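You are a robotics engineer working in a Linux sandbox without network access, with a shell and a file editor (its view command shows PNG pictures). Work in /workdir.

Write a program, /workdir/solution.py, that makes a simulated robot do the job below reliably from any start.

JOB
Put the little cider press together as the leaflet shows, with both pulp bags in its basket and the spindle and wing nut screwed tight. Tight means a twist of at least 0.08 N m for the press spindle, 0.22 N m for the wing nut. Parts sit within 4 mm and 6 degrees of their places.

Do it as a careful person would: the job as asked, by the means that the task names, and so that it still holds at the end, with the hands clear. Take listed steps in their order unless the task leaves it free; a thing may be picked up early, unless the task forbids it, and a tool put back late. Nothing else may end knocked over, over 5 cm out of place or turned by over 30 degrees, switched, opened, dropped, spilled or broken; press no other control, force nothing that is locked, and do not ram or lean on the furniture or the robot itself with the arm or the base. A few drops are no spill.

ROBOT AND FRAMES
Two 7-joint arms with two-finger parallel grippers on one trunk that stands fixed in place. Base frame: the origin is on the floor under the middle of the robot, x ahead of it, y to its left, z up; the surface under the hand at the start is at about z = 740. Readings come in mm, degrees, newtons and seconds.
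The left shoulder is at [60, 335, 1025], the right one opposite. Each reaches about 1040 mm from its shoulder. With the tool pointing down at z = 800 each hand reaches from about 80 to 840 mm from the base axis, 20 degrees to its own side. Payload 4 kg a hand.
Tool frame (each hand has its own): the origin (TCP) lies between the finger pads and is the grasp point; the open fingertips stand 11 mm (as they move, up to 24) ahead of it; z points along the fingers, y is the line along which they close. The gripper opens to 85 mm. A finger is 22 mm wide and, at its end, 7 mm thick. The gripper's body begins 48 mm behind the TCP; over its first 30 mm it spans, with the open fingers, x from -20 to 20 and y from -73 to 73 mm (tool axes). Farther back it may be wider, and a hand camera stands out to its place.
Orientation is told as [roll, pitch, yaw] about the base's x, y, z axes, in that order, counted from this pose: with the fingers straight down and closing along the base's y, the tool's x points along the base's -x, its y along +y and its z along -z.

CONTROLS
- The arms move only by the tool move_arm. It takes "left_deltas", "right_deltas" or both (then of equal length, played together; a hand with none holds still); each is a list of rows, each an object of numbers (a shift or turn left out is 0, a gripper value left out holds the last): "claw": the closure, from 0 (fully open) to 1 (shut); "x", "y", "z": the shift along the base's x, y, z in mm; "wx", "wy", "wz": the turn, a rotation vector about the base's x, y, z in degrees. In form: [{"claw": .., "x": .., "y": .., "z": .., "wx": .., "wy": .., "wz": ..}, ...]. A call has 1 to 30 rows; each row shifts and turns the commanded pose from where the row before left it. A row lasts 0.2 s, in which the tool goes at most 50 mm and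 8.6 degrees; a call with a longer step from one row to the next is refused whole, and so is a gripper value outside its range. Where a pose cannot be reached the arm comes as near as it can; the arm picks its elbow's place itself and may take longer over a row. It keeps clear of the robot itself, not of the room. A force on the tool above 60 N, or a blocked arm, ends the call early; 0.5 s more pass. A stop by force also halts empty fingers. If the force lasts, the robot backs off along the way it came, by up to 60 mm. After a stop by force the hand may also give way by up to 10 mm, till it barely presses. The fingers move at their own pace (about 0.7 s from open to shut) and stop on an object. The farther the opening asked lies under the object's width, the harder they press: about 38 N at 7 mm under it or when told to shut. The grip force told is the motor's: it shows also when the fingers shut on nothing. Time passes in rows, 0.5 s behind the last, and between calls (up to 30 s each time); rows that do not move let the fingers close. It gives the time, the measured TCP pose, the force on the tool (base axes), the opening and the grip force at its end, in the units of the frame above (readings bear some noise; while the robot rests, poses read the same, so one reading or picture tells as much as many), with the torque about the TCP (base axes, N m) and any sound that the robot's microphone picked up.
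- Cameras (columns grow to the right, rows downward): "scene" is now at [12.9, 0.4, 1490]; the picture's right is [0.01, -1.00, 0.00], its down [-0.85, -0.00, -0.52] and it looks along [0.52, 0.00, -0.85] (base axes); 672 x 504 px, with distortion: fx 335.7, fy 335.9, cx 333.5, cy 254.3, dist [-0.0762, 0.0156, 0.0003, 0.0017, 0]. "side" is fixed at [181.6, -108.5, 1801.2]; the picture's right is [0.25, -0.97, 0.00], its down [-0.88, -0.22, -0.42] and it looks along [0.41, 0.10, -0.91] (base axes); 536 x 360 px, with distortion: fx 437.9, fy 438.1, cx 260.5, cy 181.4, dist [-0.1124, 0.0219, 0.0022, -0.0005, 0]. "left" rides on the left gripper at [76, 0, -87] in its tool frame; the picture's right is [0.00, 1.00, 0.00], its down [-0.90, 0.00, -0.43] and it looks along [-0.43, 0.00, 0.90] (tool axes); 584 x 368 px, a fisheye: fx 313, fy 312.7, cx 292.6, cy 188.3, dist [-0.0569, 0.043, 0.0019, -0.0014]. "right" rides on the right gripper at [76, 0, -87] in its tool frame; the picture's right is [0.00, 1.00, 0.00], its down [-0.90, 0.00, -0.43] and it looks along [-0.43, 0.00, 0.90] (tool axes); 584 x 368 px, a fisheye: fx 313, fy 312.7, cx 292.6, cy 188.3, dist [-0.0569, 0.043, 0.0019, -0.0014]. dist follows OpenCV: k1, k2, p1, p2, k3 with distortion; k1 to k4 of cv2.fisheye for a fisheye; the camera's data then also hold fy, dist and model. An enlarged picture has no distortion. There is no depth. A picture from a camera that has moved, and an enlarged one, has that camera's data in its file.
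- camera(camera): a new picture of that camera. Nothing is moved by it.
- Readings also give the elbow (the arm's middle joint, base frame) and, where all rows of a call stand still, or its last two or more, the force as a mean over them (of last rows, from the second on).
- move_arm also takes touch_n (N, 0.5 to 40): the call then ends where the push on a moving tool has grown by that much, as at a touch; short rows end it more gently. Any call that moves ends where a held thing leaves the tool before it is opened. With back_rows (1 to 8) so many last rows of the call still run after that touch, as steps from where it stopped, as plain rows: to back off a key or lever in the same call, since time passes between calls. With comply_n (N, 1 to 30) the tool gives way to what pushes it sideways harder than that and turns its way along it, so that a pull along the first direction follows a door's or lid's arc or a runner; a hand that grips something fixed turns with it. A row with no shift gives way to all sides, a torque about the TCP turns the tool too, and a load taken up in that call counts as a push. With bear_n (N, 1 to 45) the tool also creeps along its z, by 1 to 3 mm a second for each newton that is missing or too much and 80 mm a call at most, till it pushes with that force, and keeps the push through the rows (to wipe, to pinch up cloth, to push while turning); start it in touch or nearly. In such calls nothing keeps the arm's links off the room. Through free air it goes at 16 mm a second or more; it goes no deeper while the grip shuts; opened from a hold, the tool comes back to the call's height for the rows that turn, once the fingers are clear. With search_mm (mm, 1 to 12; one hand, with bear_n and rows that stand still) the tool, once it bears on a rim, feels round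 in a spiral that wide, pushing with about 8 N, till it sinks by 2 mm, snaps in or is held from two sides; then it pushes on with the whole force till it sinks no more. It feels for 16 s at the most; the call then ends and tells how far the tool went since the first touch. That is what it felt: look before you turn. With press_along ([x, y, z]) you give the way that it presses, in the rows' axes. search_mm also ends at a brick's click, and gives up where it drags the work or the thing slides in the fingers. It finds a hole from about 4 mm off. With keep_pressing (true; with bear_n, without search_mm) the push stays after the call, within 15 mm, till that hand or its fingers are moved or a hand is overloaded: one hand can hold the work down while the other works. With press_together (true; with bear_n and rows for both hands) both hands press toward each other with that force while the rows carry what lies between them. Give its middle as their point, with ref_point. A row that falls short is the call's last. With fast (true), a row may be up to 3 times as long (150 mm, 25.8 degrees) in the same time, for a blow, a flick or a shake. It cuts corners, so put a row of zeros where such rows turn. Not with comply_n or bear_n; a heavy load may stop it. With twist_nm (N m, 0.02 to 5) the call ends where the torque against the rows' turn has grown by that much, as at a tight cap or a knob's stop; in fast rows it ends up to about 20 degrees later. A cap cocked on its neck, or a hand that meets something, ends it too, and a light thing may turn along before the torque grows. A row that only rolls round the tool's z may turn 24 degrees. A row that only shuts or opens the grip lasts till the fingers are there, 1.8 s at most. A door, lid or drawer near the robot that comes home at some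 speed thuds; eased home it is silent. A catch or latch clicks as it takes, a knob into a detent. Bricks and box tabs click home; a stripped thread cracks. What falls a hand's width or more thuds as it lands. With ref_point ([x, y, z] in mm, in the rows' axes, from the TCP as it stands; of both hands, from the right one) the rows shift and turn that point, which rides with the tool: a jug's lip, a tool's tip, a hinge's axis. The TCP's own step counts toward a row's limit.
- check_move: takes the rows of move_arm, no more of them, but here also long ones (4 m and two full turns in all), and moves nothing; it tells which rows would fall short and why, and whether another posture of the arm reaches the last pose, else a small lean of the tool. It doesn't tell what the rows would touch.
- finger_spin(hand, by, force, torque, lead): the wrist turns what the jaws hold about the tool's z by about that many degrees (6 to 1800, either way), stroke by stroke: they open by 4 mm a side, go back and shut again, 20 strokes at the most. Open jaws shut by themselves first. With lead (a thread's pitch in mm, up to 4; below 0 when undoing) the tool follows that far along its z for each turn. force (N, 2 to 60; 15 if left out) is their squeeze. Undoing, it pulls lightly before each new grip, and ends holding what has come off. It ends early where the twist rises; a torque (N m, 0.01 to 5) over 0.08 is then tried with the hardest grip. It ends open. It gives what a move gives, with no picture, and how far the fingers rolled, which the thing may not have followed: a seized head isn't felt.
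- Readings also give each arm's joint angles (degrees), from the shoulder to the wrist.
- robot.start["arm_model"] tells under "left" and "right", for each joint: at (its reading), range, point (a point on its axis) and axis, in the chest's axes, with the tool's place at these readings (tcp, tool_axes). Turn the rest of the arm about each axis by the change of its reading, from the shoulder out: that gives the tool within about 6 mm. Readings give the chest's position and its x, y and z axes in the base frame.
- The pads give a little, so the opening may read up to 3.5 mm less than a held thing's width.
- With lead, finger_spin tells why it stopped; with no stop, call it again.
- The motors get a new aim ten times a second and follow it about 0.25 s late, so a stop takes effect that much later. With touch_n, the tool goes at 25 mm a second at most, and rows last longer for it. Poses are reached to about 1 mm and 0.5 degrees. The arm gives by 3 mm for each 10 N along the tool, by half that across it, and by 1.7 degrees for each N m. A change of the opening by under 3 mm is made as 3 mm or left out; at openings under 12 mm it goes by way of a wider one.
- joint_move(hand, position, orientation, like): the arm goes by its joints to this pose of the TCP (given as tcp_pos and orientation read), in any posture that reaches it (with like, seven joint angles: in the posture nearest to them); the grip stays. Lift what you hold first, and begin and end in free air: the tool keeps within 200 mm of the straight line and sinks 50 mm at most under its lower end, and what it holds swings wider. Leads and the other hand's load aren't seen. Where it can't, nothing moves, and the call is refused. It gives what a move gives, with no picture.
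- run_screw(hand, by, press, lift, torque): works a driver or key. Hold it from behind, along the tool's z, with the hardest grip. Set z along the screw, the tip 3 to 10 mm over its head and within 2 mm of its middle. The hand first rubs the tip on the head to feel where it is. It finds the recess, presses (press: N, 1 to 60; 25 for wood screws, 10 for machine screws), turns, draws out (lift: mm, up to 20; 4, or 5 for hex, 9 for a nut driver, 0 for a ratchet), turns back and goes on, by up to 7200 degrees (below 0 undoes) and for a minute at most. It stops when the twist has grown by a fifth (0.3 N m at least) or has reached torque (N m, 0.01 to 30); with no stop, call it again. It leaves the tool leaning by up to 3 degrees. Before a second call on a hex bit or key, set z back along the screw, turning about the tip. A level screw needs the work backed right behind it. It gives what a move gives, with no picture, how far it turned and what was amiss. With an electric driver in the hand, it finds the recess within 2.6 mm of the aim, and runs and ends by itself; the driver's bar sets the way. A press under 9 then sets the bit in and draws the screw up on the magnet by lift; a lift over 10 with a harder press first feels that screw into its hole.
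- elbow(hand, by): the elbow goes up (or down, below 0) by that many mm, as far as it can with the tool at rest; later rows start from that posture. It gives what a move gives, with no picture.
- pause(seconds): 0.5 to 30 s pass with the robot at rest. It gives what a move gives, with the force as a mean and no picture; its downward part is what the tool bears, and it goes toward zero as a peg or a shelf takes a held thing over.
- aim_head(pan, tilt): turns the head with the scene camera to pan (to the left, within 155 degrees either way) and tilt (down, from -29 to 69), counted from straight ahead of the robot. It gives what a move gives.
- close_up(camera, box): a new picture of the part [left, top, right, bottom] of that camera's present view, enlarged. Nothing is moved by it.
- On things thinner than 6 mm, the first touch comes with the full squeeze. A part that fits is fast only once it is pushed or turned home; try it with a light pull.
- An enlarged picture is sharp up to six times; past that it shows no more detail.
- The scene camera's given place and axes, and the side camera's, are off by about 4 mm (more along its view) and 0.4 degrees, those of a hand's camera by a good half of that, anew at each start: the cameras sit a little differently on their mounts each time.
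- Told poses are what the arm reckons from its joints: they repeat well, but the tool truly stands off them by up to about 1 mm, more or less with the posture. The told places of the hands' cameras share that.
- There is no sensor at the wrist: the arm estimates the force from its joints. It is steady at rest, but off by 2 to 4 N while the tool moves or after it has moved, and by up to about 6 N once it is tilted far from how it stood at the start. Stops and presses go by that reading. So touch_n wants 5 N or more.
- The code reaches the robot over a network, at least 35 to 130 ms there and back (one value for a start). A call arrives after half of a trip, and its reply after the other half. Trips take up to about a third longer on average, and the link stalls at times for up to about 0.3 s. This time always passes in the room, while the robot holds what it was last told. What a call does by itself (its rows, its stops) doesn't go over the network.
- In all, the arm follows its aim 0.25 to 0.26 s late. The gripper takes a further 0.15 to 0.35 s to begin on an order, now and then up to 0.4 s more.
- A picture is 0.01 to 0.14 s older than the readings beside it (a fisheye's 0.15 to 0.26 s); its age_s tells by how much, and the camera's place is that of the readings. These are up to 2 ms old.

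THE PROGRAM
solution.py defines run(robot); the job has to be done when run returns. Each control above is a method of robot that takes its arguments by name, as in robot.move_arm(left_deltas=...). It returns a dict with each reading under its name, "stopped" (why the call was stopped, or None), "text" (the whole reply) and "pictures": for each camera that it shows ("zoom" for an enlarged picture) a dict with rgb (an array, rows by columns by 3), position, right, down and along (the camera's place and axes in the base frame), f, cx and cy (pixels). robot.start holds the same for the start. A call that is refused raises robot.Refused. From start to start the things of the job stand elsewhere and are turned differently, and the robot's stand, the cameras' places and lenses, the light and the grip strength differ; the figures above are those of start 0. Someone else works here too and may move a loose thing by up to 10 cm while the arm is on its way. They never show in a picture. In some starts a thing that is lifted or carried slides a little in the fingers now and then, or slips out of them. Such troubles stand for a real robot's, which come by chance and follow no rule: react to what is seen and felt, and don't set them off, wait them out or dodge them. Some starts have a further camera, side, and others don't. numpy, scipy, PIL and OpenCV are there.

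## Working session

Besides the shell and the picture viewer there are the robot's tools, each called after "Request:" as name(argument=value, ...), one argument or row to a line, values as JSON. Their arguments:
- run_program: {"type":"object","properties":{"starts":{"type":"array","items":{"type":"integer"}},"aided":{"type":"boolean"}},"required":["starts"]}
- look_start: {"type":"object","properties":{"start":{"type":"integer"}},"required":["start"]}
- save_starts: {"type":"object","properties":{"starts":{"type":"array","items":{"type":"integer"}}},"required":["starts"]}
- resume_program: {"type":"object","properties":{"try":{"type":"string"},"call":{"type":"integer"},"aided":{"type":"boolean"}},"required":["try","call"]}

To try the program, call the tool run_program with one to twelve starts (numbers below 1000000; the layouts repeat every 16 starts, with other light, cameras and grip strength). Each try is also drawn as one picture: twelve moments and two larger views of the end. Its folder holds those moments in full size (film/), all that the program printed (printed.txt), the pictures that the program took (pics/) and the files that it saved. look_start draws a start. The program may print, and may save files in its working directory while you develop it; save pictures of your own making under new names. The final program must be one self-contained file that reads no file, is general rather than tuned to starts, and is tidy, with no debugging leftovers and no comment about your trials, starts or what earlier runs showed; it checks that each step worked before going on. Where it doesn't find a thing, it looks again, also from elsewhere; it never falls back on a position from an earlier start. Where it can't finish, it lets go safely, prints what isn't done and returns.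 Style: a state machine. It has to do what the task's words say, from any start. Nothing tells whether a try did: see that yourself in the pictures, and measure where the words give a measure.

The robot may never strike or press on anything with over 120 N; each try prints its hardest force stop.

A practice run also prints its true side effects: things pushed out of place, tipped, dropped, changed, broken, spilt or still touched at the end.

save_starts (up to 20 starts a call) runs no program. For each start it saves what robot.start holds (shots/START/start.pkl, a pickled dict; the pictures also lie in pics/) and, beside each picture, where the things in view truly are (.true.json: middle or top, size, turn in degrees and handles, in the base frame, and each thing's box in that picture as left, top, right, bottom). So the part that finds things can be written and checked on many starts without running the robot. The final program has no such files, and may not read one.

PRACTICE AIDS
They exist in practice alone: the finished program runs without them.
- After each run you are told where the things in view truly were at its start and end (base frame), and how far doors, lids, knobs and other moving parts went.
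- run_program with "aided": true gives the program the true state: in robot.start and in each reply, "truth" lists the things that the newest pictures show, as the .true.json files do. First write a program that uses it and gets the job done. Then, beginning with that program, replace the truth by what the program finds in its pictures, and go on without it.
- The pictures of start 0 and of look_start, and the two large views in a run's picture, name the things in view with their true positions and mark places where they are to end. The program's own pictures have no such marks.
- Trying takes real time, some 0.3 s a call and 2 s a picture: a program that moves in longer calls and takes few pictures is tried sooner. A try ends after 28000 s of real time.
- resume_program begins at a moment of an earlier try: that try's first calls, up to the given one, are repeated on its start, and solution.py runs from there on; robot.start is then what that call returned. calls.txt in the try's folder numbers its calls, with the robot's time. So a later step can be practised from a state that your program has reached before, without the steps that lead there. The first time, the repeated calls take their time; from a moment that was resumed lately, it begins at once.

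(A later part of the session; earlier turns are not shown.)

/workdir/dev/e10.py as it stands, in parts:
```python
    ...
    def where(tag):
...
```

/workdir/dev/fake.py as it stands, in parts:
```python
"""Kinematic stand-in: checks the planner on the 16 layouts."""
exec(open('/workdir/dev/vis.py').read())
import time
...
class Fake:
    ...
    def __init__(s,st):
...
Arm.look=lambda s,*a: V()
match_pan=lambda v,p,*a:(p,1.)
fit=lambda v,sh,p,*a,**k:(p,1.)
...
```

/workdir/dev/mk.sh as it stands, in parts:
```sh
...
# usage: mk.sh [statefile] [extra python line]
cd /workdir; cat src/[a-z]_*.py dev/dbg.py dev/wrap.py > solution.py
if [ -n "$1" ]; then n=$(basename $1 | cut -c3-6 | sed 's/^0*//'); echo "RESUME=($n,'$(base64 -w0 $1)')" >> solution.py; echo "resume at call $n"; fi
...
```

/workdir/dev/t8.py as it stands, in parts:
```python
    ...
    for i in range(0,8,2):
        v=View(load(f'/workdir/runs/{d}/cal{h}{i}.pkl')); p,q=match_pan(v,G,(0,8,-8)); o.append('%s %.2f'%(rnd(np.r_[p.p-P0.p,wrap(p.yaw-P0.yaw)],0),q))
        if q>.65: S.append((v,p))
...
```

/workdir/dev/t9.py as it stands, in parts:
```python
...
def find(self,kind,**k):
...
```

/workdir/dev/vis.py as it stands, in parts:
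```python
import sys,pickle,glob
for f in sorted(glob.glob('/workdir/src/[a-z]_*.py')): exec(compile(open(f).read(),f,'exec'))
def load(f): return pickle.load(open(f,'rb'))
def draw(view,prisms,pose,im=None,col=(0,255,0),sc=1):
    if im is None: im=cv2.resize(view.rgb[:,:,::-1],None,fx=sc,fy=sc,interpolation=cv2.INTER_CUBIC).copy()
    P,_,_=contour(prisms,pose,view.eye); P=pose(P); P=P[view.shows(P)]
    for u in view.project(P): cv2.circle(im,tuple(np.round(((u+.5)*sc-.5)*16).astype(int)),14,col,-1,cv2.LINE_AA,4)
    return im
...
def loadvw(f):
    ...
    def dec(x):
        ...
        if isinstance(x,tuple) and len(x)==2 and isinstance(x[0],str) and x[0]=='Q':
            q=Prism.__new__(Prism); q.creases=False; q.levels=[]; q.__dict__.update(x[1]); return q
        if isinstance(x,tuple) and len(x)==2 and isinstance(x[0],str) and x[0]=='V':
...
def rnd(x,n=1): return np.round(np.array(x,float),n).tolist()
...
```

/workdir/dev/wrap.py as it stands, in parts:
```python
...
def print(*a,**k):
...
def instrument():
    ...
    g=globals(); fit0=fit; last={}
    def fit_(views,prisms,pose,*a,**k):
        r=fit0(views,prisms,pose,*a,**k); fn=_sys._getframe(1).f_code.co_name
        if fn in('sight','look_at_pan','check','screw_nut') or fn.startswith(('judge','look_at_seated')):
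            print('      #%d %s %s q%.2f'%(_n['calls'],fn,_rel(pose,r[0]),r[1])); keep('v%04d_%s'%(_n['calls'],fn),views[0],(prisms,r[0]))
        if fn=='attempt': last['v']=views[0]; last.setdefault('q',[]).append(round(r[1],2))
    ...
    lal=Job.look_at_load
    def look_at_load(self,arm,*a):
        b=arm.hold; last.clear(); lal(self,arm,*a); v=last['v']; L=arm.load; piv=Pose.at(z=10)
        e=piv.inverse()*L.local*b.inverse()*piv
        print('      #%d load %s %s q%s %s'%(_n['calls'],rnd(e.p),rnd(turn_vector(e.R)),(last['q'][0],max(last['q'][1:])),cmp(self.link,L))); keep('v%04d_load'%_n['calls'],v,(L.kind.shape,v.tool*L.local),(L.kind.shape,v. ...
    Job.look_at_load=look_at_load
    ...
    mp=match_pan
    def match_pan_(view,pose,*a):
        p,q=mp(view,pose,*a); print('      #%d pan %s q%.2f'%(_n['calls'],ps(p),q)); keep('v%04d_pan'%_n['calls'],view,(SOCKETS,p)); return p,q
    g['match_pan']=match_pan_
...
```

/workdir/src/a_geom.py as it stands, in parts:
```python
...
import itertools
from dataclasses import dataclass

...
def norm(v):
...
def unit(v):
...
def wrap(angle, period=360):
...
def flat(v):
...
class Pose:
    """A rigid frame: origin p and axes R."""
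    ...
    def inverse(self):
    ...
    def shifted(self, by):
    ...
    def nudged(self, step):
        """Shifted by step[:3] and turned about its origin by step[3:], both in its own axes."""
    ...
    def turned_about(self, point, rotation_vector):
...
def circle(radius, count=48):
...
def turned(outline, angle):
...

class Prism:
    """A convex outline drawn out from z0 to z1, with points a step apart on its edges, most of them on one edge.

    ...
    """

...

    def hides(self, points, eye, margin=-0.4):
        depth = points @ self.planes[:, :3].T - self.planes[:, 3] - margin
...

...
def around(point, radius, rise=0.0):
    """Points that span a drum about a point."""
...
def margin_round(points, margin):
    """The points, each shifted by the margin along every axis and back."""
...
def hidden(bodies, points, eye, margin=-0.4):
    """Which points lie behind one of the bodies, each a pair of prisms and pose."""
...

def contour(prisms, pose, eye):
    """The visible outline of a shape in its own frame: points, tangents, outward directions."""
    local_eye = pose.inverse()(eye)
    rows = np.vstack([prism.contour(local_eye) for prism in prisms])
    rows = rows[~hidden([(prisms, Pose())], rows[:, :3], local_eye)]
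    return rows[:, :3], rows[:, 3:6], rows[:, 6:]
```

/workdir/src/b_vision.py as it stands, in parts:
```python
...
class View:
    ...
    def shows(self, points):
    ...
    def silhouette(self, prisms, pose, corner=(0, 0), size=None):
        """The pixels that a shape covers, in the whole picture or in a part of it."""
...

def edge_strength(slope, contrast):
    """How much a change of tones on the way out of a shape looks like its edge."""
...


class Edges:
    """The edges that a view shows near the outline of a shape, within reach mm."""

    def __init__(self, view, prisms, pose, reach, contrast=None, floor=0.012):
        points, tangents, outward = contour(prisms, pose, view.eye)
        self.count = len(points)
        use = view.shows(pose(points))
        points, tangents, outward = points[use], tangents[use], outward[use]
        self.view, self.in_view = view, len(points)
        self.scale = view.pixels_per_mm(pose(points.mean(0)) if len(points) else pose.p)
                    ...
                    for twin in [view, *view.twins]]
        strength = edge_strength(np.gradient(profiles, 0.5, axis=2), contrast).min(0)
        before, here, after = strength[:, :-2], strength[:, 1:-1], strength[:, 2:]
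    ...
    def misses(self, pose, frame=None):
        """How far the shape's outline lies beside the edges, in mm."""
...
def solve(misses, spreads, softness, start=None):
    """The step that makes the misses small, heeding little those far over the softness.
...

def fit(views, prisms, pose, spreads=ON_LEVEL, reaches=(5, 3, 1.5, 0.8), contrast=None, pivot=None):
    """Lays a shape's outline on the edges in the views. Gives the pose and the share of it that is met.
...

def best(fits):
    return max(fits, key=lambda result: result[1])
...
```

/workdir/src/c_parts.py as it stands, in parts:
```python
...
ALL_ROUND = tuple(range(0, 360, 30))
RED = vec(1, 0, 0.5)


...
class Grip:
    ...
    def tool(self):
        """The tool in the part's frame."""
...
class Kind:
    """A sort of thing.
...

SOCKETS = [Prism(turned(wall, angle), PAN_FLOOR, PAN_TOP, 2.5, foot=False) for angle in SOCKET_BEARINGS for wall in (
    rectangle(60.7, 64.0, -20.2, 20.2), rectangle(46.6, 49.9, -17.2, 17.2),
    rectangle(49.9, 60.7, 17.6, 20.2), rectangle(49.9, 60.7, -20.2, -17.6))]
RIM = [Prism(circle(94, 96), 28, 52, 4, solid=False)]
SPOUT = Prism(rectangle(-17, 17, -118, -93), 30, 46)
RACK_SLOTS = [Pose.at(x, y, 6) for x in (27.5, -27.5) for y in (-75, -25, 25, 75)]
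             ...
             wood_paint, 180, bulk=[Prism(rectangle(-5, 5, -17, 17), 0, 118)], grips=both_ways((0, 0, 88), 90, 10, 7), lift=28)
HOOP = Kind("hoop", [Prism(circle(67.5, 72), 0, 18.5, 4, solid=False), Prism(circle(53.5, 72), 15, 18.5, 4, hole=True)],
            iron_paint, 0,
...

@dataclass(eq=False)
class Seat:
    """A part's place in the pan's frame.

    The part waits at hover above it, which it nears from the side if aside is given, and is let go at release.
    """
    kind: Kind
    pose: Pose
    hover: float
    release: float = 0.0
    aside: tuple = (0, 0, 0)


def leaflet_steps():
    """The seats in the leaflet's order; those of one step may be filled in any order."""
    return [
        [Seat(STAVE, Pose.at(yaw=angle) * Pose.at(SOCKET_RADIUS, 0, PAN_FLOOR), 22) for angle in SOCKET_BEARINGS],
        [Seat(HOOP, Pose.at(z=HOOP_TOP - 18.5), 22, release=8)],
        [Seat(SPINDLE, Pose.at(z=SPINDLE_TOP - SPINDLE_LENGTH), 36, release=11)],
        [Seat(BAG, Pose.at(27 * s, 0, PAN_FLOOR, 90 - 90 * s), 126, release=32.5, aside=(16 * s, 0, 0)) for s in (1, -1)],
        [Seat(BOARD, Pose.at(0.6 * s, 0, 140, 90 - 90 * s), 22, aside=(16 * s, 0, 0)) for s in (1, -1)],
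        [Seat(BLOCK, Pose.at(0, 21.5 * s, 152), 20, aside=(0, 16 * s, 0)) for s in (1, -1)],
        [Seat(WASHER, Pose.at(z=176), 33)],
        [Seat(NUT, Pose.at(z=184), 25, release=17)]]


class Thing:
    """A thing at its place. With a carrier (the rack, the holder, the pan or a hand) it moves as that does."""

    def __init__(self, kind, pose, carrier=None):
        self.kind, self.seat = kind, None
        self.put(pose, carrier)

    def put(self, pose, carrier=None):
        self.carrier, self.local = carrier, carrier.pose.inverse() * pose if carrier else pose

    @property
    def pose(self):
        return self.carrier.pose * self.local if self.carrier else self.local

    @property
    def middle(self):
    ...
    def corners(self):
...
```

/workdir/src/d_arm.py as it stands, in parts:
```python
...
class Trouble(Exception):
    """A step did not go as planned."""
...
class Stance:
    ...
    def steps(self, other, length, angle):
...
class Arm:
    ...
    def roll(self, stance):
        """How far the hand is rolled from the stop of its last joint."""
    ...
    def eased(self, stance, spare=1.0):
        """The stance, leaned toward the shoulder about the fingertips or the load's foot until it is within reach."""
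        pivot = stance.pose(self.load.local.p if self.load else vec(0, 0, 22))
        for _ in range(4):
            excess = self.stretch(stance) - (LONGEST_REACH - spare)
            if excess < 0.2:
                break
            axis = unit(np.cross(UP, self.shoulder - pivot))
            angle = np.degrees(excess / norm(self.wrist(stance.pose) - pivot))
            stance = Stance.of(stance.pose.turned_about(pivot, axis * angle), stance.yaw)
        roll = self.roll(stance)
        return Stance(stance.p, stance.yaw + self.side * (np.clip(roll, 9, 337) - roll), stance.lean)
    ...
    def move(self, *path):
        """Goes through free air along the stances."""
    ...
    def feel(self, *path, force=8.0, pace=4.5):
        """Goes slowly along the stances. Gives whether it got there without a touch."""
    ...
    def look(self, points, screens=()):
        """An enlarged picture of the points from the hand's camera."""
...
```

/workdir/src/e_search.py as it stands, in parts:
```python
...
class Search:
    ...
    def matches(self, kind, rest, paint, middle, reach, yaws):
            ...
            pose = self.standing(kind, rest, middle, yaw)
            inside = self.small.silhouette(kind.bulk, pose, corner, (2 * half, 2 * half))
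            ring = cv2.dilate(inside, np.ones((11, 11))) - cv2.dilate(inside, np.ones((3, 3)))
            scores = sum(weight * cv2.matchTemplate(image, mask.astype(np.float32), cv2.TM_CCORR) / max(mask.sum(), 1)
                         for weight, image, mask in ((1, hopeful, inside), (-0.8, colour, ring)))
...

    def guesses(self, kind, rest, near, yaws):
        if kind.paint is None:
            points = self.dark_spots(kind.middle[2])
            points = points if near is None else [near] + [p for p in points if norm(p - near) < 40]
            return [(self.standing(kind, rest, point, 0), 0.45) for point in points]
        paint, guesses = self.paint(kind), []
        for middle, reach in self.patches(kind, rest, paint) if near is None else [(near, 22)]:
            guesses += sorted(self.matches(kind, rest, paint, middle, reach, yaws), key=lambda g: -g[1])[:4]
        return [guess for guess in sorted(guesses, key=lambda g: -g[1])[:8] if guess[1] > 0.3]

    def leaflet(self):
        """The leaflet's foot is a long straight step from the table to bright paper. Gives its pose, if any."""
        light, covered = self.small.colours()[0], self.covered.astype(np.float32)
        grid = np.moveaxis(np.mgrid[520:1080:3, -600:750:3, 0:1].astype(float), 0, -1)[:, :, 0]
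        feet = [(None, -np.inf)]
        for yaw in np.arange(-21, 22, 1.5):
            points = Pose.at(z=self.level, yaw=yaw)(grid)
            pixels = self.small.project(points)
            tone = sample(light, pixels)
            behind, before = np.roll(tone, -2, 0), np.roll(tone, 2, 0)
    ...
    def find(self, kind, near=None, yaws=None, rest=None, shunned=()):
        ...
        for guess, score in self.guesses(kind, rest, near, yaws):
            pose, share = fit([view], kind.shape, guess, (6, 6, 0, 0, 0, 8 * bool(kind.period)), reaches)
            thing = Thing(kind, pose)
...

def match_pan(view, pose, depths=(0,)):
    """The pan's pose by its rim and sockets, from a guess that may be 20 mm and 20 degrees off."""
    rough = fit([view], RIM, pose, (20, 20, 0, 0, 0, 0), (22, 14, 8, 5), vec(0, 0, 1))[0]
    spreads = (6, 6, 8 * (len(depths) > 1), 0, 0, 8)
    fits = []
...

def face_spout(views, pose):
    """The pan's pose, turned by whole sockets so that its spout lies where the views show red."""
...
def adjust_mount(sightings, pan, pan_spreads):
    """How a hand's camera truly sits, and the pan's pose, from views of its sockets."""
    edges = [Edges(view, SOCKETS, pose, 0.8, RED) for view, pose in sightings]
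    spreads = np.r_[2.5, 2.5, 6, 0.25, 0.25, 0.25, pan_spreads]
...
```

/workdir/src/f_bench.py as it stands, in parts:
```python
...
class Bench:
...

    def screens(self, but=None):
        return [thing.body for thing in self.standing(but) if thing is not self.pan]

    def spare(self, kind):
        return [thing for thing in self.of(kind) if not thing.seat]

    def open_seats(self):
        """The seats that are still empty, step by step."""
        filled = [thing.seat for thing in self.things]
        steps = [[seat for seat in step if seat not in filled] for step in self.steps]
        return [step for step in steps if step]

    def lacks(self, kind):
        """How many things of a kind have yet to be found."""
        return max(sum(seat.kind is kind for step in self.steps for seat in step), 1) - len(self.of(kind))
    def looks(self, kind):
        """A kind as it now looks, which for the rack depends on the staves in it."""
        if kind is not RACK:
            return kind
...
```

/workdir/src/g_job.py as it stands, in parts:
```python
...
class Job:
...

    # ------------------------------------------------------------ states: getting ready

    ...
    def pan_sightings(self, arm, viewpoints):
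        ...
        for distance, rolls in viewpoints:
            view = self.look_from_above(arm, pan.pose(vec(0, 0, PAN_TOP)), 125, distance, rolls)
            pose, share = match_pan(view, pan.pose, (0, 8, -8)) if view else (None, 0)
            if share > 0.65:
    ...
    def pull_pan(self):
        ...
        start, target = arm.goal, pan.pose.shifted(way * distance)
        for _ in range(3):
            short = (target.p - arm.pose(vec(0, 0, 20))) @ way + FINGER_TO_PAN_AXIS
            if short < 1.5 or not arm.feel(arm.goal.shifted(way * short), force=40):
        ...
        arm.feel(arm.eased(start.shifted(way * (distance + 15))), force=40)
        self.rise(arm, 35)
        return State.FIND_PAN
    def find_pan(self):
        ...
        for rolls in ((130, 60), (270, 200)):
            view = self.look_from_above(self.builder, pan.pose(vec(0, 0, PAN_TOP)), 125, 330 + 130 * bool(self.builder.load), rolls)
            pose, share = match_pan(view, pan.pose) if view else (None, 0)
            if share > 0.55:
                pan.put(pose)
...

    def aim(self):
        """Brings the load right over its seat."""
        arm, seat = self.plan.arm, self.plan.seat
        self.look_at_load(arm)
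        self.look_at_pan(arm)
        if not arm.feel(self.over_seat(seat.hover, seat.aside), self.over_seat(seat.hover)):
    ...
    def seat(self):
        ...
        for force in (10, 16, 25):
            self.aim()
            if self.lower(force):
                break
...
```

```bash
cd /workdir && cat > /tmp/ed.py <<'E'
import os; os.chdir('/workdir')
def sub(f,a,b,n=1):
    s=open(f).read(); assert s.count(a)>=1,(f,a); open(f,'w').write(s.replace(a,b) if n==0 else s.replace(a,b,n))
def between(f,a,b,new):
    s=open(f).read(); i=s.index(a); j=s.index(b,i) if b else len(s); open(f,'w').write(s[:i]+new+s[j:])
A,B,C,D,E,F,G=['src/'+n+'.py' for n in ('a_geom','b_vision','c_parts','d_arm','e_search','f_bench','g_job')]; W='dev/wrap.py'
E
python3 - <<'X'
exec(open('/tmp/ed.py').read())
between(A,'class Prism:','    def hides(','''@dataclass(eq=False)
class Prism:
    """A convex outline drawn out from z0 to z1, with points a step apart on its edges, at most so many on one.

    A hole hides nothing, nor does a prism that is not solid; a mute one has no edges to look for. With creases the
    whole rim of the top counts. The contrast, if known, is the way in which the tones drop at its edges.
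    """
    outline: np.ndarray
    z0: float
    z1: float
    step: float = 3.0
    most: int = 1000
    hole: bool = False
    solid: bool = True
    mute: bool = False
    foot: bool = True
    creases: bool = False
    contrast: tuple = (0, 0, 0)

    def __post_init__(self):
        self.outline = np.array(self.outline, float)
        self.solid, self.foot = self.solid and not self.hole, self.foot and not self.hole
        self.levels = np.linspace(self.z0, self.z1, 1 + min(round((self.z1 - self.z0) / self.step), self.most))[1:-1]
        sides = np.roll(self.outline, -1, 0) - self.outline
        lengths = np.linalg.norm(sides, axis=1).clip(None, self.most * self.step)
        self.normals = unit(sides[:, ::-1] * [1, -1]) * (-1 if self.hole else 1)
        ends = np.cumsum(lengths)
        along = np.arange(self.step / 2, ends[-1], self.step)
        self.side = np.searchsorted(ends, along)
        share = 1 - (ends[self.side] - along) / lengths[self.side]
        self.rim = self.outline[self.side] + sides[self.side] * share[:, None]
        self.planes = np.vstack([np.c_[self.normals, np.zeros(len(sides)), (self.normals * self.outline).sum(1)],
                                 [0, 0, 1, self.z1], [0, 0, -1, -self.z0]])
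        self.corners = np.vstack([np.c_[self.outline, np.full(len(sides), z)] for z in (self.z0, self.z1)])

    def placed(self, pose, **changes):
        """The prism, standing upright at a pose."""
        return replace(self, outline=turned(self.outline, pose.yaw) + pose.p[:2],
                       z0=self.z0 + pose.p[2], z1=self.z1 + pose.p[2], **changes)

    def contour(self, eye):
        """Rows of point, tangent, outward direction and contrast along the outline that the eye sees."""
        faces = ((eye[:2] - self.outline) * self.normals).sum(1) > 0
        rows = []
        for z, up in [(self.z1, 1)] + [(self.z0, -1)] * self.foot:
            use = (faces[self.side] != (up * (eye[2] - z) > 0)) | (self.creases and up > 0)
            n, one = self.normals[self.side[use]], np.ones(use.sum())
            rows.append(np.c_[self.rim[use], z * one, -n[:, 1], n[:, 0], 0 * one, n, up * one])
        if self.foot:
            for i in np.flatnonzero(faces != np.roll(faces, 1)):
                rest = np.r_[UP, self.normals[i] + self.normals[i - 1], 0]
                rows += [np.r_[self.outline[i], z, rest] for z in self.levels]
        rows = np.vstack(rows)
        return np.c_[rows, np.tile(self.contrast, (len(rows), 1))]

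''')
sub(A,'from dataclasses import dataclass','from dataclasses import dataclass, replace')
between(A,'def contour(prisms',None,'''def contour(prisms, pose, eye):
    """The visible outline of a shape in its own frame: points, tangents, outward directions and contrasts."""
    local_eye = pose.inverse()(eye)
    rows = np.vstack([prism.contour(local_eye) for prism in prisms if not prism.mute])
    return np.hsplit(rows[~hidden([(prisms, Pose())], rows[:, :3], local_eye)], 4)
''')
between(B,'def edge_strength','class Edges','''def edge_strength(slopes, contrasts):
    """How much the changes of tones on the way out of a shape look like its edge."""
    known = (-slopes * contrasts).sum(-1).clip(0)
    return np.where(contrasts.any(-1), known, np.linalg.norm(slopes * vec(1, 1.3, 1.3), axis=-1))


''')
sub(B,'''    def __init__(self, view, prisms, pose, reach, contrast=None, floor=0.012):
        points, tangents, outward = contour(prisms, pose, view.eye)
        self.count = len(points)
        use = view.shows(pose(points))
        points, tangents, outward = points[use], tangents[use], outward[use]
''','''    def __init__(self, view, prisms, pose, reach, floor=0.012):
        outline = contour(prisms, pose, view.eye)
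        use = view.shows(pose(outline[0]))
        self.count = len(use)
        points, tangents, outward, contrasts = (column[use] for column in outline)
''')
sub(B,'axis=2), contrast).min(0)','axis=2), contrasts[:, None]).min(0)')
between(B,'def fit(','def best(','''def fit(view, prisms, pose, spreads=ON_LEVEL, reaches=(5, 3, 1.5, 0.8), pivot=None, unseen=None):
    """Lays a shape's outline on the edges in a view. Gives the pose and the share of the outline that is met.

    The spreads count in the pivot's frame, which is level and lies at the shape's origin unless given.
    What is out of sight is left out of the share, or counts as met by the part unseen.
    """
    pivot = pivot or Pose(pose.p)
    local, step = pivot.inverse() * pose, None
    for reach in reaches:
        edges = Edges(view, prisms, pose, reach)
        if len(edges.points) < 8:
            return pose, 0.0
        step = solve(lambda s: edges.misses(pivot.nudged(s) * local) * edges.weights, spreads, reach / 3, step)
        pose = pivot.nudged(step) * local
    met = edges.weights @ (np.abs(edges.misses(pose)) < max(0.7, 1.3 / edges.scale))
    if unseen is None:
        return pose, float(met / max(edges.in_view, 0.25 * edges.count))
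    return pose, float((met + unseen * (edges.count - edges.in_view)) / edges.count)


''')
for f in (E,G): sub(f,'fit([view], ','fit(view, ',0)
sub(C,'RED = vec(1, 0, 0.5)\n','')
sub(C,'PAN_TOP, 2.5, foot=False) for angle in SOCKET_BEARINGS for wall in (','PAN_TOP, 2.5, foot=False, contrast=(1, 0, 0.5))\n           for angle in SOCKET_BEARINGS for wall in (')
sub(C,'28, 52, 4, solid=False)]','28, 52, 4, solid=False, contrast=(0, 0, 1.3))]')
sub(C,'-118, -93), 30, 46)','-118, -93), 30, 46, contrast=(0, 0, 1.3))')
sub(C,'''[Prism(circle(67.5, 72), 0, 18.5, 4, solid=False), Prism(circle(53.5, 72), 15, 18.5, 4, hole=True)],''','''[Prism(circle(67.5, 72), 0, 18.5, 4, solid=False, creases=True),
                     Prism(circle(53.5, 72), 15, 18.5, 4, hole=True, creases=True)],''')
sub(E,'''def match_pan(view, pose, depths=(0,)):
    """The pan's pose by its rim and sockets, from a guess that may be 20 mm and 20 degrees off."""
    rough = fit(view, RIM, pose, (20, 20, 0, 0, 0, 0), (22, 14, 8, 5), vec(0, 0, 1))[0]
''','''def match_pan(view, shape, pose, depths=(0,)):
    """The pan's pose by its rim and its shape as built, from a guess that may be 20 mm and 20 degrees off."""
    rim = RIM + [replace(prism, mute=True) for prism in shape]
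    rough = fit(view, rim, pose, (20, 20, 0, 0, 0, 0), (22, 14, 8, 5))[0]
''')
sub(E,'fit(view, SOCKETS, guess, spreads, (5, 3, 1.5, 0.8), RED)','fit(view, shape, guess, spreads)')
sub(E,'pose, 0.8, RED)','pose, 0.8)')
sub(E,'''        if kind.paint is None:
            points = self.dark_spots(kind.middle[2])
            points = points if near is None else [near] + [p for p in points if norm(p - near) < 40]
            return [(self.standing(kind, rest, point, 0), 0.45) for point in points]
''','''        if near is not None and not kind.period:
            points = [near, *around(near, 8)[:8]]
            return [(self.standing(kind, rest, point, 0), 0.45) for point in points]
        if kind.paint is None:
            return [(self.standing(kind, rest, point, 0), 0.45) for point in self.dark_spots(kind.middle[2])]
''')
sub(E,'''            inside = self.small.silhouette(kind.bulk, pose, corner, (2 * half, 2 * half))
            ring = cv2.dilate(inside, np.ones((11, 11))) - cv2.dilate(inside, np.ones((3, 3)))
''','''            inside, muted = (self.small.silhouette(prisms, pose, corner, (2 * half, 2 * half))
                             for prisms in (kind.bulk, [prism for prism in kind.shape if prism.mute]))
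            ring = cv2.dilate(inside, np.ones((11, 11))) - cv2.dilate(inside, np.ones((3, 3)))
            inside, ring = inside > muted, ring > muted
''')
between(F,'    def screens(self','    def spare(','''    def screens(self, but=None):
        return [thing.body for thing in self.standing(but) if thing is not self.pan]

    def press(self):
        """The shape of the pan's sockets and of the parts in it, and the screens in front of that."""
        shape = list(SOCKETS)
        for part in self.on(self.pan):
            if part.kind in (STAVE, HOOP):
                shape += [prism.placed(part.local, step=3, most=15) for prism in part.kind.shape]
            if part.kind is not STAVE:
                shape += [prism.placed(part.local, mute=True) for prism in part.kind.bulk]
        return shape + RIM * (len(shape) > len(SOCKETS))

''')
sub(F,'"""The shape of the pan\'s sockets and of the parts in it, and the screens in front of that."""','"""The shape of the pan with the parts in it."""')
sub(F,'''        """A kind as it now looks, which for the rack depends on the staves in it."""
''','''        """A kind as it now looks, which for the pan and the rack depends on the parts in them."""
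        if kind is PAN and self.pan and self.on(self.pan):
            return Kind("pan", PAN.shape + [Prism(circle(63, 12), PAN_FLOOR, HOOP_TOP, mute=True)], red_paint, 360, PAN.bulk)
''')
sub(F,'''    def screens(self, but=None):
        return [thing.body for thing in self.standing(but) if thing is not self.pan]
''','''    def screens(self, but=None):
        """The bodies that may hide a thing; the parts in the pan belong to its shape."""
        return [thing.body for thing in self.standing(but)
                if thing is not self.pan and not (but is self.pan and thing.carrier is but)]
''')
between(G,'    def look_at_load','    # ------------------------------------------------------------ states: getting ready','''    def look_at_load(self, arm, pushed=False):
        """Finds out how the part lies in the fingers: it may have slid down, and a push may have tilted it."""
        load = arm.load
        span = margin_round(np.vstack([arm.hold(load.kind.corners) + UP * down for down in (0, 15)]), 12)
        twin = arm.look(arm.pose(span))
        arm.move(arm.eased(arm.goal.shifted(UP * 15 + 2.5 * arm.goal.pose.R[:, 1])))
        view = arm.look(arm.pose(span), self.bench.screens())
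        view.twins.append(twin)
        arm.hold = match_load(view, load.kind, arm.hold, pushed)
        load.put(view.tool * arm.hold, arm)

    def look_at_pan(self, arm):
        """Makes sure from beside the load that the pan stands where it did."""
        bench, pan = self.bench, self.bench.pan
        top = max(thing.corners[:, 2].max() for thing in bench.on(pan) + [pan])
        span = np.vstack([around(pan.pose(UP * PAN_FLOOR), 100), around(flat(pan.pose.p) + UP * top, 75)])
        view = arm.look(span, bench.screens(pan) + [arm.load.body])
        pose, share = fit(view, bench.press(), pan.pose, (2, 2, 0, 0, 0, 1), (2.5, 1.2, 0.7))
        if share < 0.4:
            raise Trouble("the pan is not where it was")
        pan.put(pose)

''')
s=open(E).read(); i=s.index('def face_spout')
open(E,'w').write(s[:i]+'''def match_load(view, kind, hold, pushed):
    """A held part's pose in the tool's frame, from the pose that it had there before."""
    pads = Pose.at(z=10)
    down = view.tool.R.T @ -UP

    def attempt(start, slide, tilt):
        guess = start.turned_about(pads.p, (0, tilt, 0)).shifted(slide * unit(down * [1, 0, 1]))
        pose, share = fit(view, kind.shape, view.tool * guess, (0.7, 0.2, 1, 0.2, 0.3 + 0.7 * bool(tilt), 0.3),
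                          (2, 1.2, 0.7), view.tool * pads, unseen=0.7)
        return view.tool.inverse() * pose, share - 0.04 * bool(slide) - 0.06 * bool(tilt)

    found, share = best(attempt(hold, slide, 0) for slide in range(0, 28, 2))
    if pushed or share < 0.7:
        tilted = [attempt(start, slide, tilt) for start in (hold, found) for slide in (0, -3) for tilt in range(-8, 9, 2)]
        found, share = best([(found, share)] + tilted)
    return found


'''+s[i:])
between(G,'        for _ in range(3):\n            short = (target','        self.rise(arm, 35)','''        for _ in range(4):
            short = (target.p - arm.pose(vec(0, 0, 20))) @ way + FINGER_TO_PAN_AXIS
            if short > 1.5:
                arm.feel(arm.goal.shifted(way * short), force=40, pace=2)
        pulled = max((arm.pose(vec(0, 0, 20)) - pan.pose.p) @ way - FINGER_TO_PAN_AXIS, 0)
        pan.put(pan.pose.shifted(way * pulled))
        arm.feel(arm.eased(start.shifted(way * (pulled + 15))), force=40)
''')
sub(G,"view = self.look_from_above(arm, pan.pose(vec(0, 0, PAN_TOP)), 125, distance, rolls)\n            pose, share = match_pan(view, pan.pose, (0, 8, -8))","view = self.look_from_above(arm, pan.pose(UP * PAN_TOP), 125, distance, rolls, pan)\n            pose, share = match_pan(view, SOCKETS, pan.pose, (0, 8, -8))")
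sub(G,'''            view = self.look_from_above(self.builder, pan.pose(vec(0, 0, PAN_TOP)), 125, 330 + 130 * bool(self.builder.load), rolls)
            pose, share = match_pan(view, pan.pose) if view else (None, 0)
''','''            distance = 330 + 130 * bool(self.builder.load)
            view = self.look_from_above(self.builder, pan.pose(UP * PAN_TOP), 125, distance, rolls, pan)
            pose, share = match_pan(view, self.bench.press(), pan.pose) if view else (None, 0)
''')
sub(G,'''    def aim(self):
        """Brings the load right over its seat."""
        arm, seat = self.plan.arm, self.plan.seat
        self.look_at_load(arm)
''','''    def aim(self, pushed):
        """Brings the load right over its seat."""
        arm, seat = self.plan.arm, self.plan.seat
        self.look_at_load(arm, pushed)
''')
sub(G,"            self.aim()\n","            self.aim(pushed=force > 10)\n")
# dev
for f in ('dev/dbg.py','dev/vis.py'): sub(f,'P,_,_=contour','P,_,_,_=contour')
sub('dev/vis.py','q.creases=False; q.levels=[];','q.levels=[];')
sub('dev/t8.py','match_pan(v,G,','match_pan(v,SOCKETS,G,')
sub(W,'def fit_(views,prisms','def fit_(view,prisms'); sub(W,'fit0(views,','fit0(view,'); sub(W,'views[0]','view',0)
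sub(W,"(last['q'][0],max(last['q'][1:]))","(last['q'][0],max(last['q']),len(last['q']))")
sub(W,"def match_pan_(view,pose,*a):\n        p,q=mp(view,pose,*a)","def match_pan_(view,shape,pose,*a):\n        p,q=mp(view,shape,pose,*a)"); sub(W,"view,(SOCKETS,p))","view,(shape,p))")
sub('dev/fake.py','match_pan=lambda v,p,*a','match_pan=lambda v,sh,p,*a')
X
cat > /tmp/q3.py <<'E'
exec(open('/workdir/dev/vis.py').read())
import re,time
for s in (8,36,45,33,39):
    L=open(f'/workdir/runs/026_start{s}/log.txt').read(); prev=None; out=[]
    for m in re.finditer(r'#(\d+) load .*TRUE-est \[(.*?)\] yaw \S+ tilt (\d+)|(PICK)',L):
        if m[4]: prev=None; continue
        v,b=loadvw(f'/workdir/runs/026_start{s}/v%04d_load.vw'%int(m[1])); est,base=b[0][1],b[1][1]
        true=est(STAVE.middle)+np.array(eval(m[2]))
        if prev is not None: base=v.tool*prev
        t0=time.time(); h=match_load(v,STAVE,v.tool.inverse()*base,prev is not None); p=v.tool*h; prev=h
        out.append('%s slide %.0f err %s tilt %.0f/%s'%(m[1],(base.p-p.p)[2],rnd(true-p(STAVE.middle),0),p.tilt,m[3]))
    print(s,'%.1fs'%(time.time()-t0),' | '.join(out).replace('.0',''))
E
timeout 400 python3 /tmp/q3.py
```

```text
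8 0.2s 57 slide 0 err [-1, 0, 2] tilt 0/0 | 84 slide 1 err [-1, 0, 1] tilt 0/0 | 110 slide 0 err [-1, -1, 1] tilt 0/0 | 136 slide -1 err [-1, 0, 1] tilt 0/0 | 163 slide 0 err [-0, 0, 2] tilt 0/0 | 186 slide 1 err [-1, 0, 1] tilt 1/0 | 213 slide 0 err [-0, 0, 2] tilt 0/0 | 239 slide 0 err [-1, -1, 1] tilt 0/0
36 0.2s 57 slide 0 err [1, -1, 1] tilt 0/0 | 81 slide 0 err [1, -1, 1] tilt 0/0 | 106 slide -0 err [-0, 0, 1] tilt 0/0 | 133 slide 0 err [-0, 0, 0] tilt 0/0 | 156 slide -0 err [1, 1, -0] tilt 0/0 | 182 slide 0 err [1, 0, 0] tilt 0/0 | 208 slide 1 err [1, -1, 1] tilt 0/0 | 234 slide 0 err [1, -1, 1] tilt 0/0
45 0.2s 56 slide 5 err [0, 0, 1] tilt 0/0 | 68 slide -2 err [0, 1, 0] tilt 5/5 | 96 slide 0 err [0, -0, 1] tilt 0/0 | 124 slide -0 err [0, 1, 1] tilt 0/0 | 151 slide 0 err [1, 1, 1] tilt 0/0 | 180 slide 18 err [-0, 1, 0] tilt 0/0 | 192 slide -1 err [-1, 0, 2] tilt 0/1 | 219 slide -0 err [0, 1, 1] tilt 0/0 | 245 slide 0 err [0, 1, 1] tilt 0/0 | 271 slide 0 err [0, 1, 1] tilt 0/0
33 0.2s 55 slide 0 err [0, 1, 1] tilt 0/0 | 81 slide 0 err [-0, 1, 1] tilt 0/0 | 110 slide 0 err [-0, 1, 1] tilt 0/0 | 137 slide 12 err [0, 0, 0] tilt 1/1 | 149 slide -3 err [-2, 1, -1] tilt 4/5 | 178 slide -0 err [1, 0, -0] tilt 0/0 | 205 slide 0 err [-1, 1, 1] tilt 0/0 | 232 slide 21 err [-0, -1, -1] tilt 1/0 | 257 slide -0 err [0, 0, -0] tilt 0/0
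39 0.2s 69 slide 0 err [1, 0, 2] tilt 0/0 | 94 slide 1 err [1, -1, 2] tilt 0/0 | 122 slide 0 err [0, 0, 1] tilt 0/0 | 150 slide 0 err [1, -1, 1] tilt 0/0 | 177 slide -0 err [1, 0, 1] tilt 0/0 | 189 slide 0 err [2, -0, 0] tilt 3/3 | 201 slide -0 err [1, 1, 0] tilt 3/3 | 230 slide -0 err [1, 1, 1] tilt 3/3 | 242 slide -0 err [1, 0, 0] tilt 3/3 | 254 slide -0 err [1, 0, 0] tilt 4/4 | 283 slide -0 err [1, 1, 1] tilt 4/4 | 295 slide -0 err [1, 0, 1] tilt 3/3 | 307 slide -0 err [2, -0, 1] tilt 4/4 | 333 slide -0 err [1, 0, 1] tilt 0/0 | 361 slide 0 err [1, 0, 1] tilt 0/0 | 388 slide -0 err [1, 0, 0] tilt 0/0
```

```bash
cd /workdir && cat > /tmp/q4.py <<'E'
exec(open('/workdir/dev/vis.py').read())
import time
ims=[]
for s,n,T in ((8,265,(712,432)),(36,260,(641,461)),(45,297,(679,418)),(33,283,(658,445)),(39,413,(658,348))):
    v,b=loadvw(f'/workdir/runs/026_start{s}/v%04d_find.vw'%n); o=[]
    for off in ((5,5),(-8,6),(10,-9),(12,12),(25,20),(50,-30)):
        t,q=Search(v,739.4).find(HOOP,near=vec(T[0]+off[0],T[1]+off[1],749)); o.append('%s %.2f'%(rnd(t.pose.p[:2]-T),q))
    t,q=Search(v,739.4).find(HOOP); print(s,o,'wide',t and rnd(t.pose.p[:2]-T),round(q,2))
for s,ns,P in ((8,(278,280,292,310),(589,103.8,739.1,-15.7)),(36,(275,273,289),(517.8,111.2,739.8,-175.2)),(39,(426,428),(643,86.5,739.1,1.9))):
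  for n in ns:
    v,b=loadvw(f'/workdir/runs/026_start{s}/v%04d_pan.vw'%n); P0=Pose.at(*P); B=Bench(); pan=B.add(PAN,P0)
    for seat in B.steps[0]: B.things.append(Thing(STAVE,P0*seat.pose,pan))
    v.screens=[x for x in v.screens if norm(flat(x[1].p-P0.p))>70 or x[1].p[2]>800]; o=[]; t0=time.time()
    for d in ((0,0,0,0),(8,-9,0,7),(-12,10,0,-12)):
        p,q=match_pan(v,B.press(),P0*Pose.at(*d)); o.append('%s %.2f'%(rnd(np.r_[(p.p-P0.p)[:2],p.yaw-P0.yaw]),q))
    print(s,n,'%.0fs'%(time.time()-t0),o); ims.append(draw(v,B.press(),p))
cv2.imwrite('/tmp/m.png',np.hstack([cv2.resize(i,(480,480)) for i in ims[::2][:4]]))
E
timeout 400 python3 /tmp/q4.py;  timeout 500 python3 dev/t9.py
```

```text
8 ['[0.6, 0.1] 1.43', '[0.6, 0.1] 1.43', '[0.6, 0.1] 1.43', '[0.6, 0.1] 1.43', '[16.5, 13.0] 0.78', '[39.2, -28.9] 0.55'] wide [11.1, 13.4] 0.83
36 ['[-0.2, -0.2] 1.41', '[-0.2, -0.2] 1.41', '[-0.2, -0.2] 1.40', '[10.0, 16.8] 0.89', '[16.2, 12.1] 0.84', '[40.6, -23.5] 0.59'] wide [11.1, 12.4] 0.96
45 ['[0.1, -0.6] 1.43', '[0.1, -0.6] 1.43', '[0.1, -0.6] 1.43', '[9.3, 14.6] 0.86', '[15.4, 12.3] 0.79', '[40.7, -28.9] 0.54'] wide [9.9, 13.4] 0.86
33 ['[0.3, -0.3] 1.16', '[0.3, -0.3] 1.16', '[0.3, -0.3] 1.16', '[9.6, 13.9] 0.88', '[16.5, 11.2] 0.78', '[49.1, -37.8] 0.56'] wide [9.7, 13.7] 0.98
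39 ['[-0.3, -0.4] 1.42', '[-0.3, -0.4] 1.42', '[-0.3, -0.4] 1.41', '[8.2, 13.5] 0.86', '[17.3, 10.7] 0.75', '[40.1, -30.7] 0.61'] wide [8.4, 13.1] 0.9
8 278 3s ['[1.1, 1.7, 0.1] 0.68', '[1.1, 1.7, 0.1] 0.68', '[1.1, 1.7, 0.1] 0.68']
8 280 2s ['[0.1, 0.5, -0.1] 0.60', '[0.1, 0.5, -0.1] 0.59', '[0.1, 0.5, -0.1] 0.59']
8 292 3s ['[1.2, 1.2, 0.1] 0.67', '[1.2, 1.2, 0.1] 0.67', '[1.2, 1.2, 0.1] 0.67']
8 310 2s ['[0.4, 0.7, 0.1] 0.68', '[0.4, 0.7, 0.1] 0.67', '[0.4, 0.7, 0.1] 0.67']
36 275 3s ['[-0.6, 0.4, -0.0] 0.71', '[-0.6, 0.4, -0.0] 0.70', '[-0.6, 0.4, -0.0] 0.71']
36 273 3s ['[-0.8, -0.6, -0.0] 0.72', '[-0.8, -0.6, -0.1] 0.73', '[-0.8, -0.6, -0.0] 0.72']
36 289 3s ['[-0.6, 0.9, -0.0] 0.71', '[-0.6, 0.9, -0.0] 0.71', '[-0.7, 0.9, -0.0] 0.70']
39 426 3s ['[-0.1, 0.1, -0.3] 0.70', '[-0.1, 0.1, -0.3] 0.70', '[-0.1, 0.1, -0.3] 0.70']
39 428 3s ['[-0.4, -0.1, -0.1] 0.66', '[-0.4, -0.1, -0.1] 0.65', '[-0.4, -0.1, -0.2] 0.65']
16 4s [2.3, 8.0, 5.1] pan 1.67 rack 1.83  bag 1.82  bag 1.81 lder 1.77 hoop 1.57 oard 1.82 oard 1.78 lock 1.61 lock 1.57  nut 1.54 sher 1.37
17 4s [5.7, 3.9, 4.7] pan 1.51 rack 1.86  bag 1.84  bag 1.76 lder 1.56 hoop 1.82 oard 1.80 oard 1.70 lock 1.62 lock 1.38  nut 1.42 sher 1.37
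18 4s [3.8, 5.3, 4.9] pan 1.62 rack 1.86  bag 1.88  bag 1.80 lder 1.75 hoop 1.56 oard 1.81 oard 1.75 lock 1.59 lock 1.55  nut 1.46 sher 1.28
19 4s [4.3, 2.6, 3.5] pan 1.55 rack 1.92  bag 1.80  bag 1.79 lder 1.65 hoop 1.86 oard 1.79 oard 1.74 lock 1.61 lock 1.59  nut 1.50 sher 1.38
21 4s [312.5, 512.5, 21.6] pan 1.62 rack 1.76  bag 1.85  bag 1.75 lder 1.63 hoop 1.63 oard 1.83 oard 0.65 lock 1.64 lock 1.43  nut 1.40 sher 0.82
22 5s [5.2, 3.6, 2.8] pan 1.48 rack 1.92  bag 1.82  bag 1.76 lder 1.59 hoop 1.77 oard 1.88 oard 1.68 lock 1.74 lock 1.61  nut 1.71 sher 1.19
23 4s [5.1, 4.1, 3.2] pan 1.67 rack 1.91  bag 1.79  bag 1.73 lder 1.66 hoop 1.63 oard 1.90 oard 1.86 lock 1.64 lock 1.56  nut 1.60 sher 1.24
25 4s [215.9, 24.8, 46.6] pan 1.60 rack 1.88  bag 1.87  bag 1.79 lder 1.71 hoop 1.79 oard 1.86 oard 1.76 lock 1.58 lock 1.29  nut 1.32 sher 1.35
26 3s [8.1, 3.2, 6.6] pan 1.42 rack 1.91  bag 1.75  bag 1.59 lder 1.60 hoop 1.84 oard 1.84 oard 1.78 lock 1.83 lock 1.64  nut 1.48 sher 1.12
27 5s [5.8, 8.7, 5.3] pan 1.49 rack 1.88  bag 1.83  bag 1.76 lder 1.59 hoop 1.70 oard 1.86 oard 1.69 lock 1.71 lock 1.68  nut 1.46 sher 1.05
30 4s [10.0, 2.7, 5.5] pan 1.67 rack 1.92  bag 1.86  bag 1.82 lder 1.68 hoop 1.77 oard 1.78 oard 1.77 lock 1.63 lock 1.61  nut 1.31 sher 1.40
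31 4s [3.1, 3.1, 4.0] pan 1.69 rack 1.86  bag 1.82  bag 1.75 lder 1.67 hoop 1.76 oard 1.89 oard 1.84 lock 1.70 lock 1.52  nut 1.22 sher 1.28
```

View /tmp/m.png

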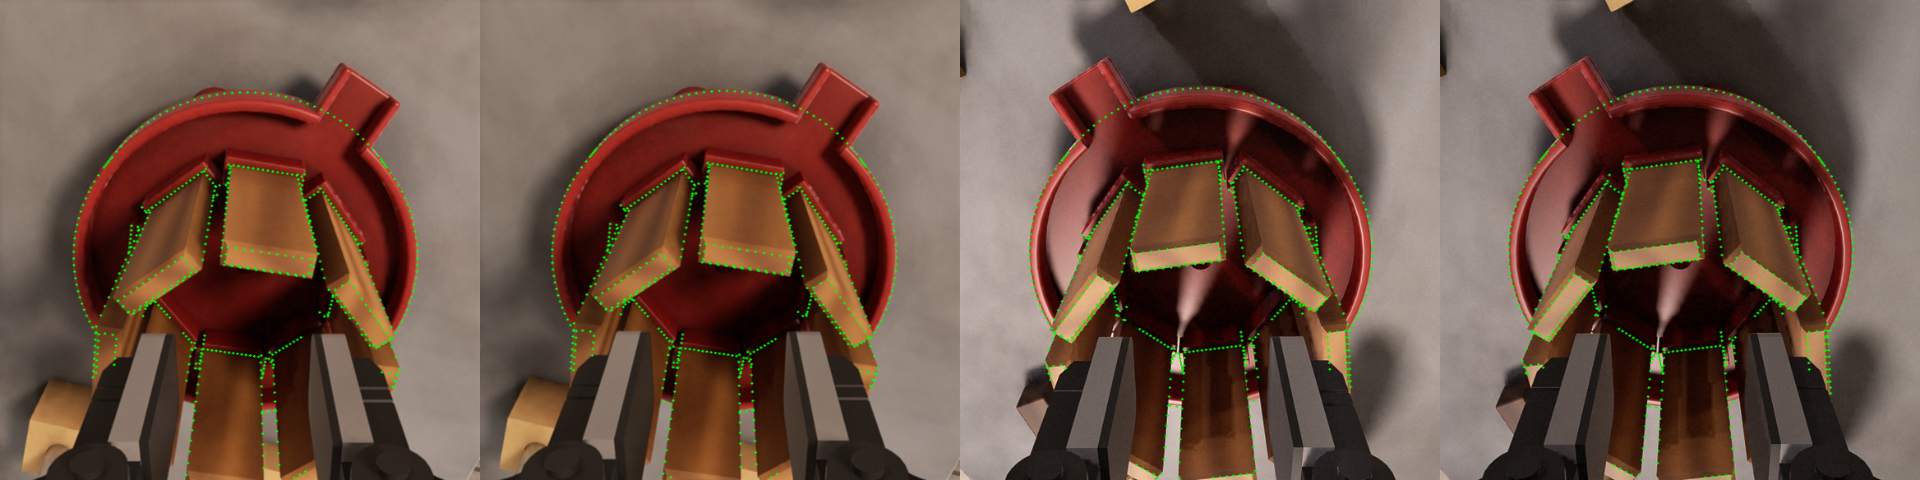

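```bash
cd /workdir && python3 - <<'X'
exec(open('/tmp/ed.py').read())
between(E,'    def guesses(self','    def leaflet','''    def guesses(self, kind, rest, near, yaws):
        """Poses from which to fit a kind's outline, each with a score for its colour."""
        def scattered(point, score):
            points = [point, *around(point, 7)[:8], *around(point, 15)[:8]]
            return [(self.standing(kind, rest, point, 0), score) for point in points]

        if near is not None and not kind.period:
            return scattered(near, 0.45)
        if kind.paint is None:
            return [(self.standing(kind, rest, point, 0), 0.45) for point in self.dark_spots(kind.middle[2])]
        paint, guesses = self.paint(kind), []
        for middle, reach in self.patches(kind, rest, paint) if near is None else [(near, 22)]:
            guesses += sorted(self.matches(kind, rest, paint, middle, reach, yaws), key=lambda g: -g[1])[:4]
        guesses = [guess for guess in sorted(guesses, key=lambda g: -g[1])[:8] if guess[1] > 0.3]
        if kind.period:
            return guesses
        return [guess for pose, score in guesses[:3] for guess in scattered(pose(kind.middle), score)]

''')
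between(F,'    def press(self)','    def spare(','''    def press(self, sockets_only=False):
        """The shape of the pan with the parts in it."""
        shape = SOCKETS + RIM * (bool(self.on(self.pan)) and not sockets_only)
        for part in self.on(self.pan):
            shape += [prism.placed(part.local, mute=True) for prism in part.kind.bulk if part.kind is not STAVE]
            if part.kind in (STAVE, HOOP, SPINDLE):
                shape += [prism.placed(part.local, step=3, mute=sockets_only) for prism in part.kind.shape]
        return shape

''')
sub(G,"fit(view, bench.press(), pan.pose, (2, 2","fit(view, bench.press(arm.load.kind is STAVE), pan.pose, (2, 2")
X
timeout 100 python3 /tmp/q4.py | head -5; ls runs/026_start8/st02[4-6]*
```

```text
8 ['[0.6, 0.1] 1.43', '[0.6, 0.1] 1.43', '[0.6, 0.1] 1.43', '[0.6, 0.1] 1.43', '[10.8, 15.4] 0.85', '[37.1, -18.7] 0.56'] wide [0.6, 0.1] 1.47
36 ['[-0.2, -0.2] 1.41', '[-0.2, -0.2] 1.41', '[-0.2, -0.2] 1.41', '[-0.2, -0.2] 1.41', '[13.0, 11.6] 0.87', '[34.2, -29.2] 0.61'] wide [-0.2, -0.2] 1.5
45 ['[0.1, -0.6] 1.43', '[0.1, -0.6] 1.43', '[0.1, -0.6] 1.43', '[0.1, -0.6] 1.43', '[9.1, 15.4] 0.84', '[34.1, -30.4] 0.56'] wide [0.1, -0.6] 1.49
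33 ['[0.3, -0.3] 1.16', '[0.3, -0.3] 1.16', '[0.3, -0.3] 1.16', '[0.3, -0.3] 1.16', '[9.5, 16.6] 0.79', '[34.3, -29.4] 0.58'] wide [0.3, -0.3] 1.26
39 ['[-0.3, -0.4] 1.42', '[-0.3, -0.4] 1.42', '[-0.3, -0.4] 1.41', '[-0.3, -0.4] 1.41', '[8.4, 17.1] 0.80', '[34.4, -17.3] 0.62'] wide [-0.3, -0.4] 1.51
runs/026_start8/st0250_CHECK.pk
runs/026_start8/st0252_SURVEY.pk
runs/026_start8/st0261_CHOOSE.pk
runs/026_start8/st0261_PICK.pk
runs/026_start8/st0265_RECOVER.pk
runs/026_start8/st0266_SURVEY.pk
```

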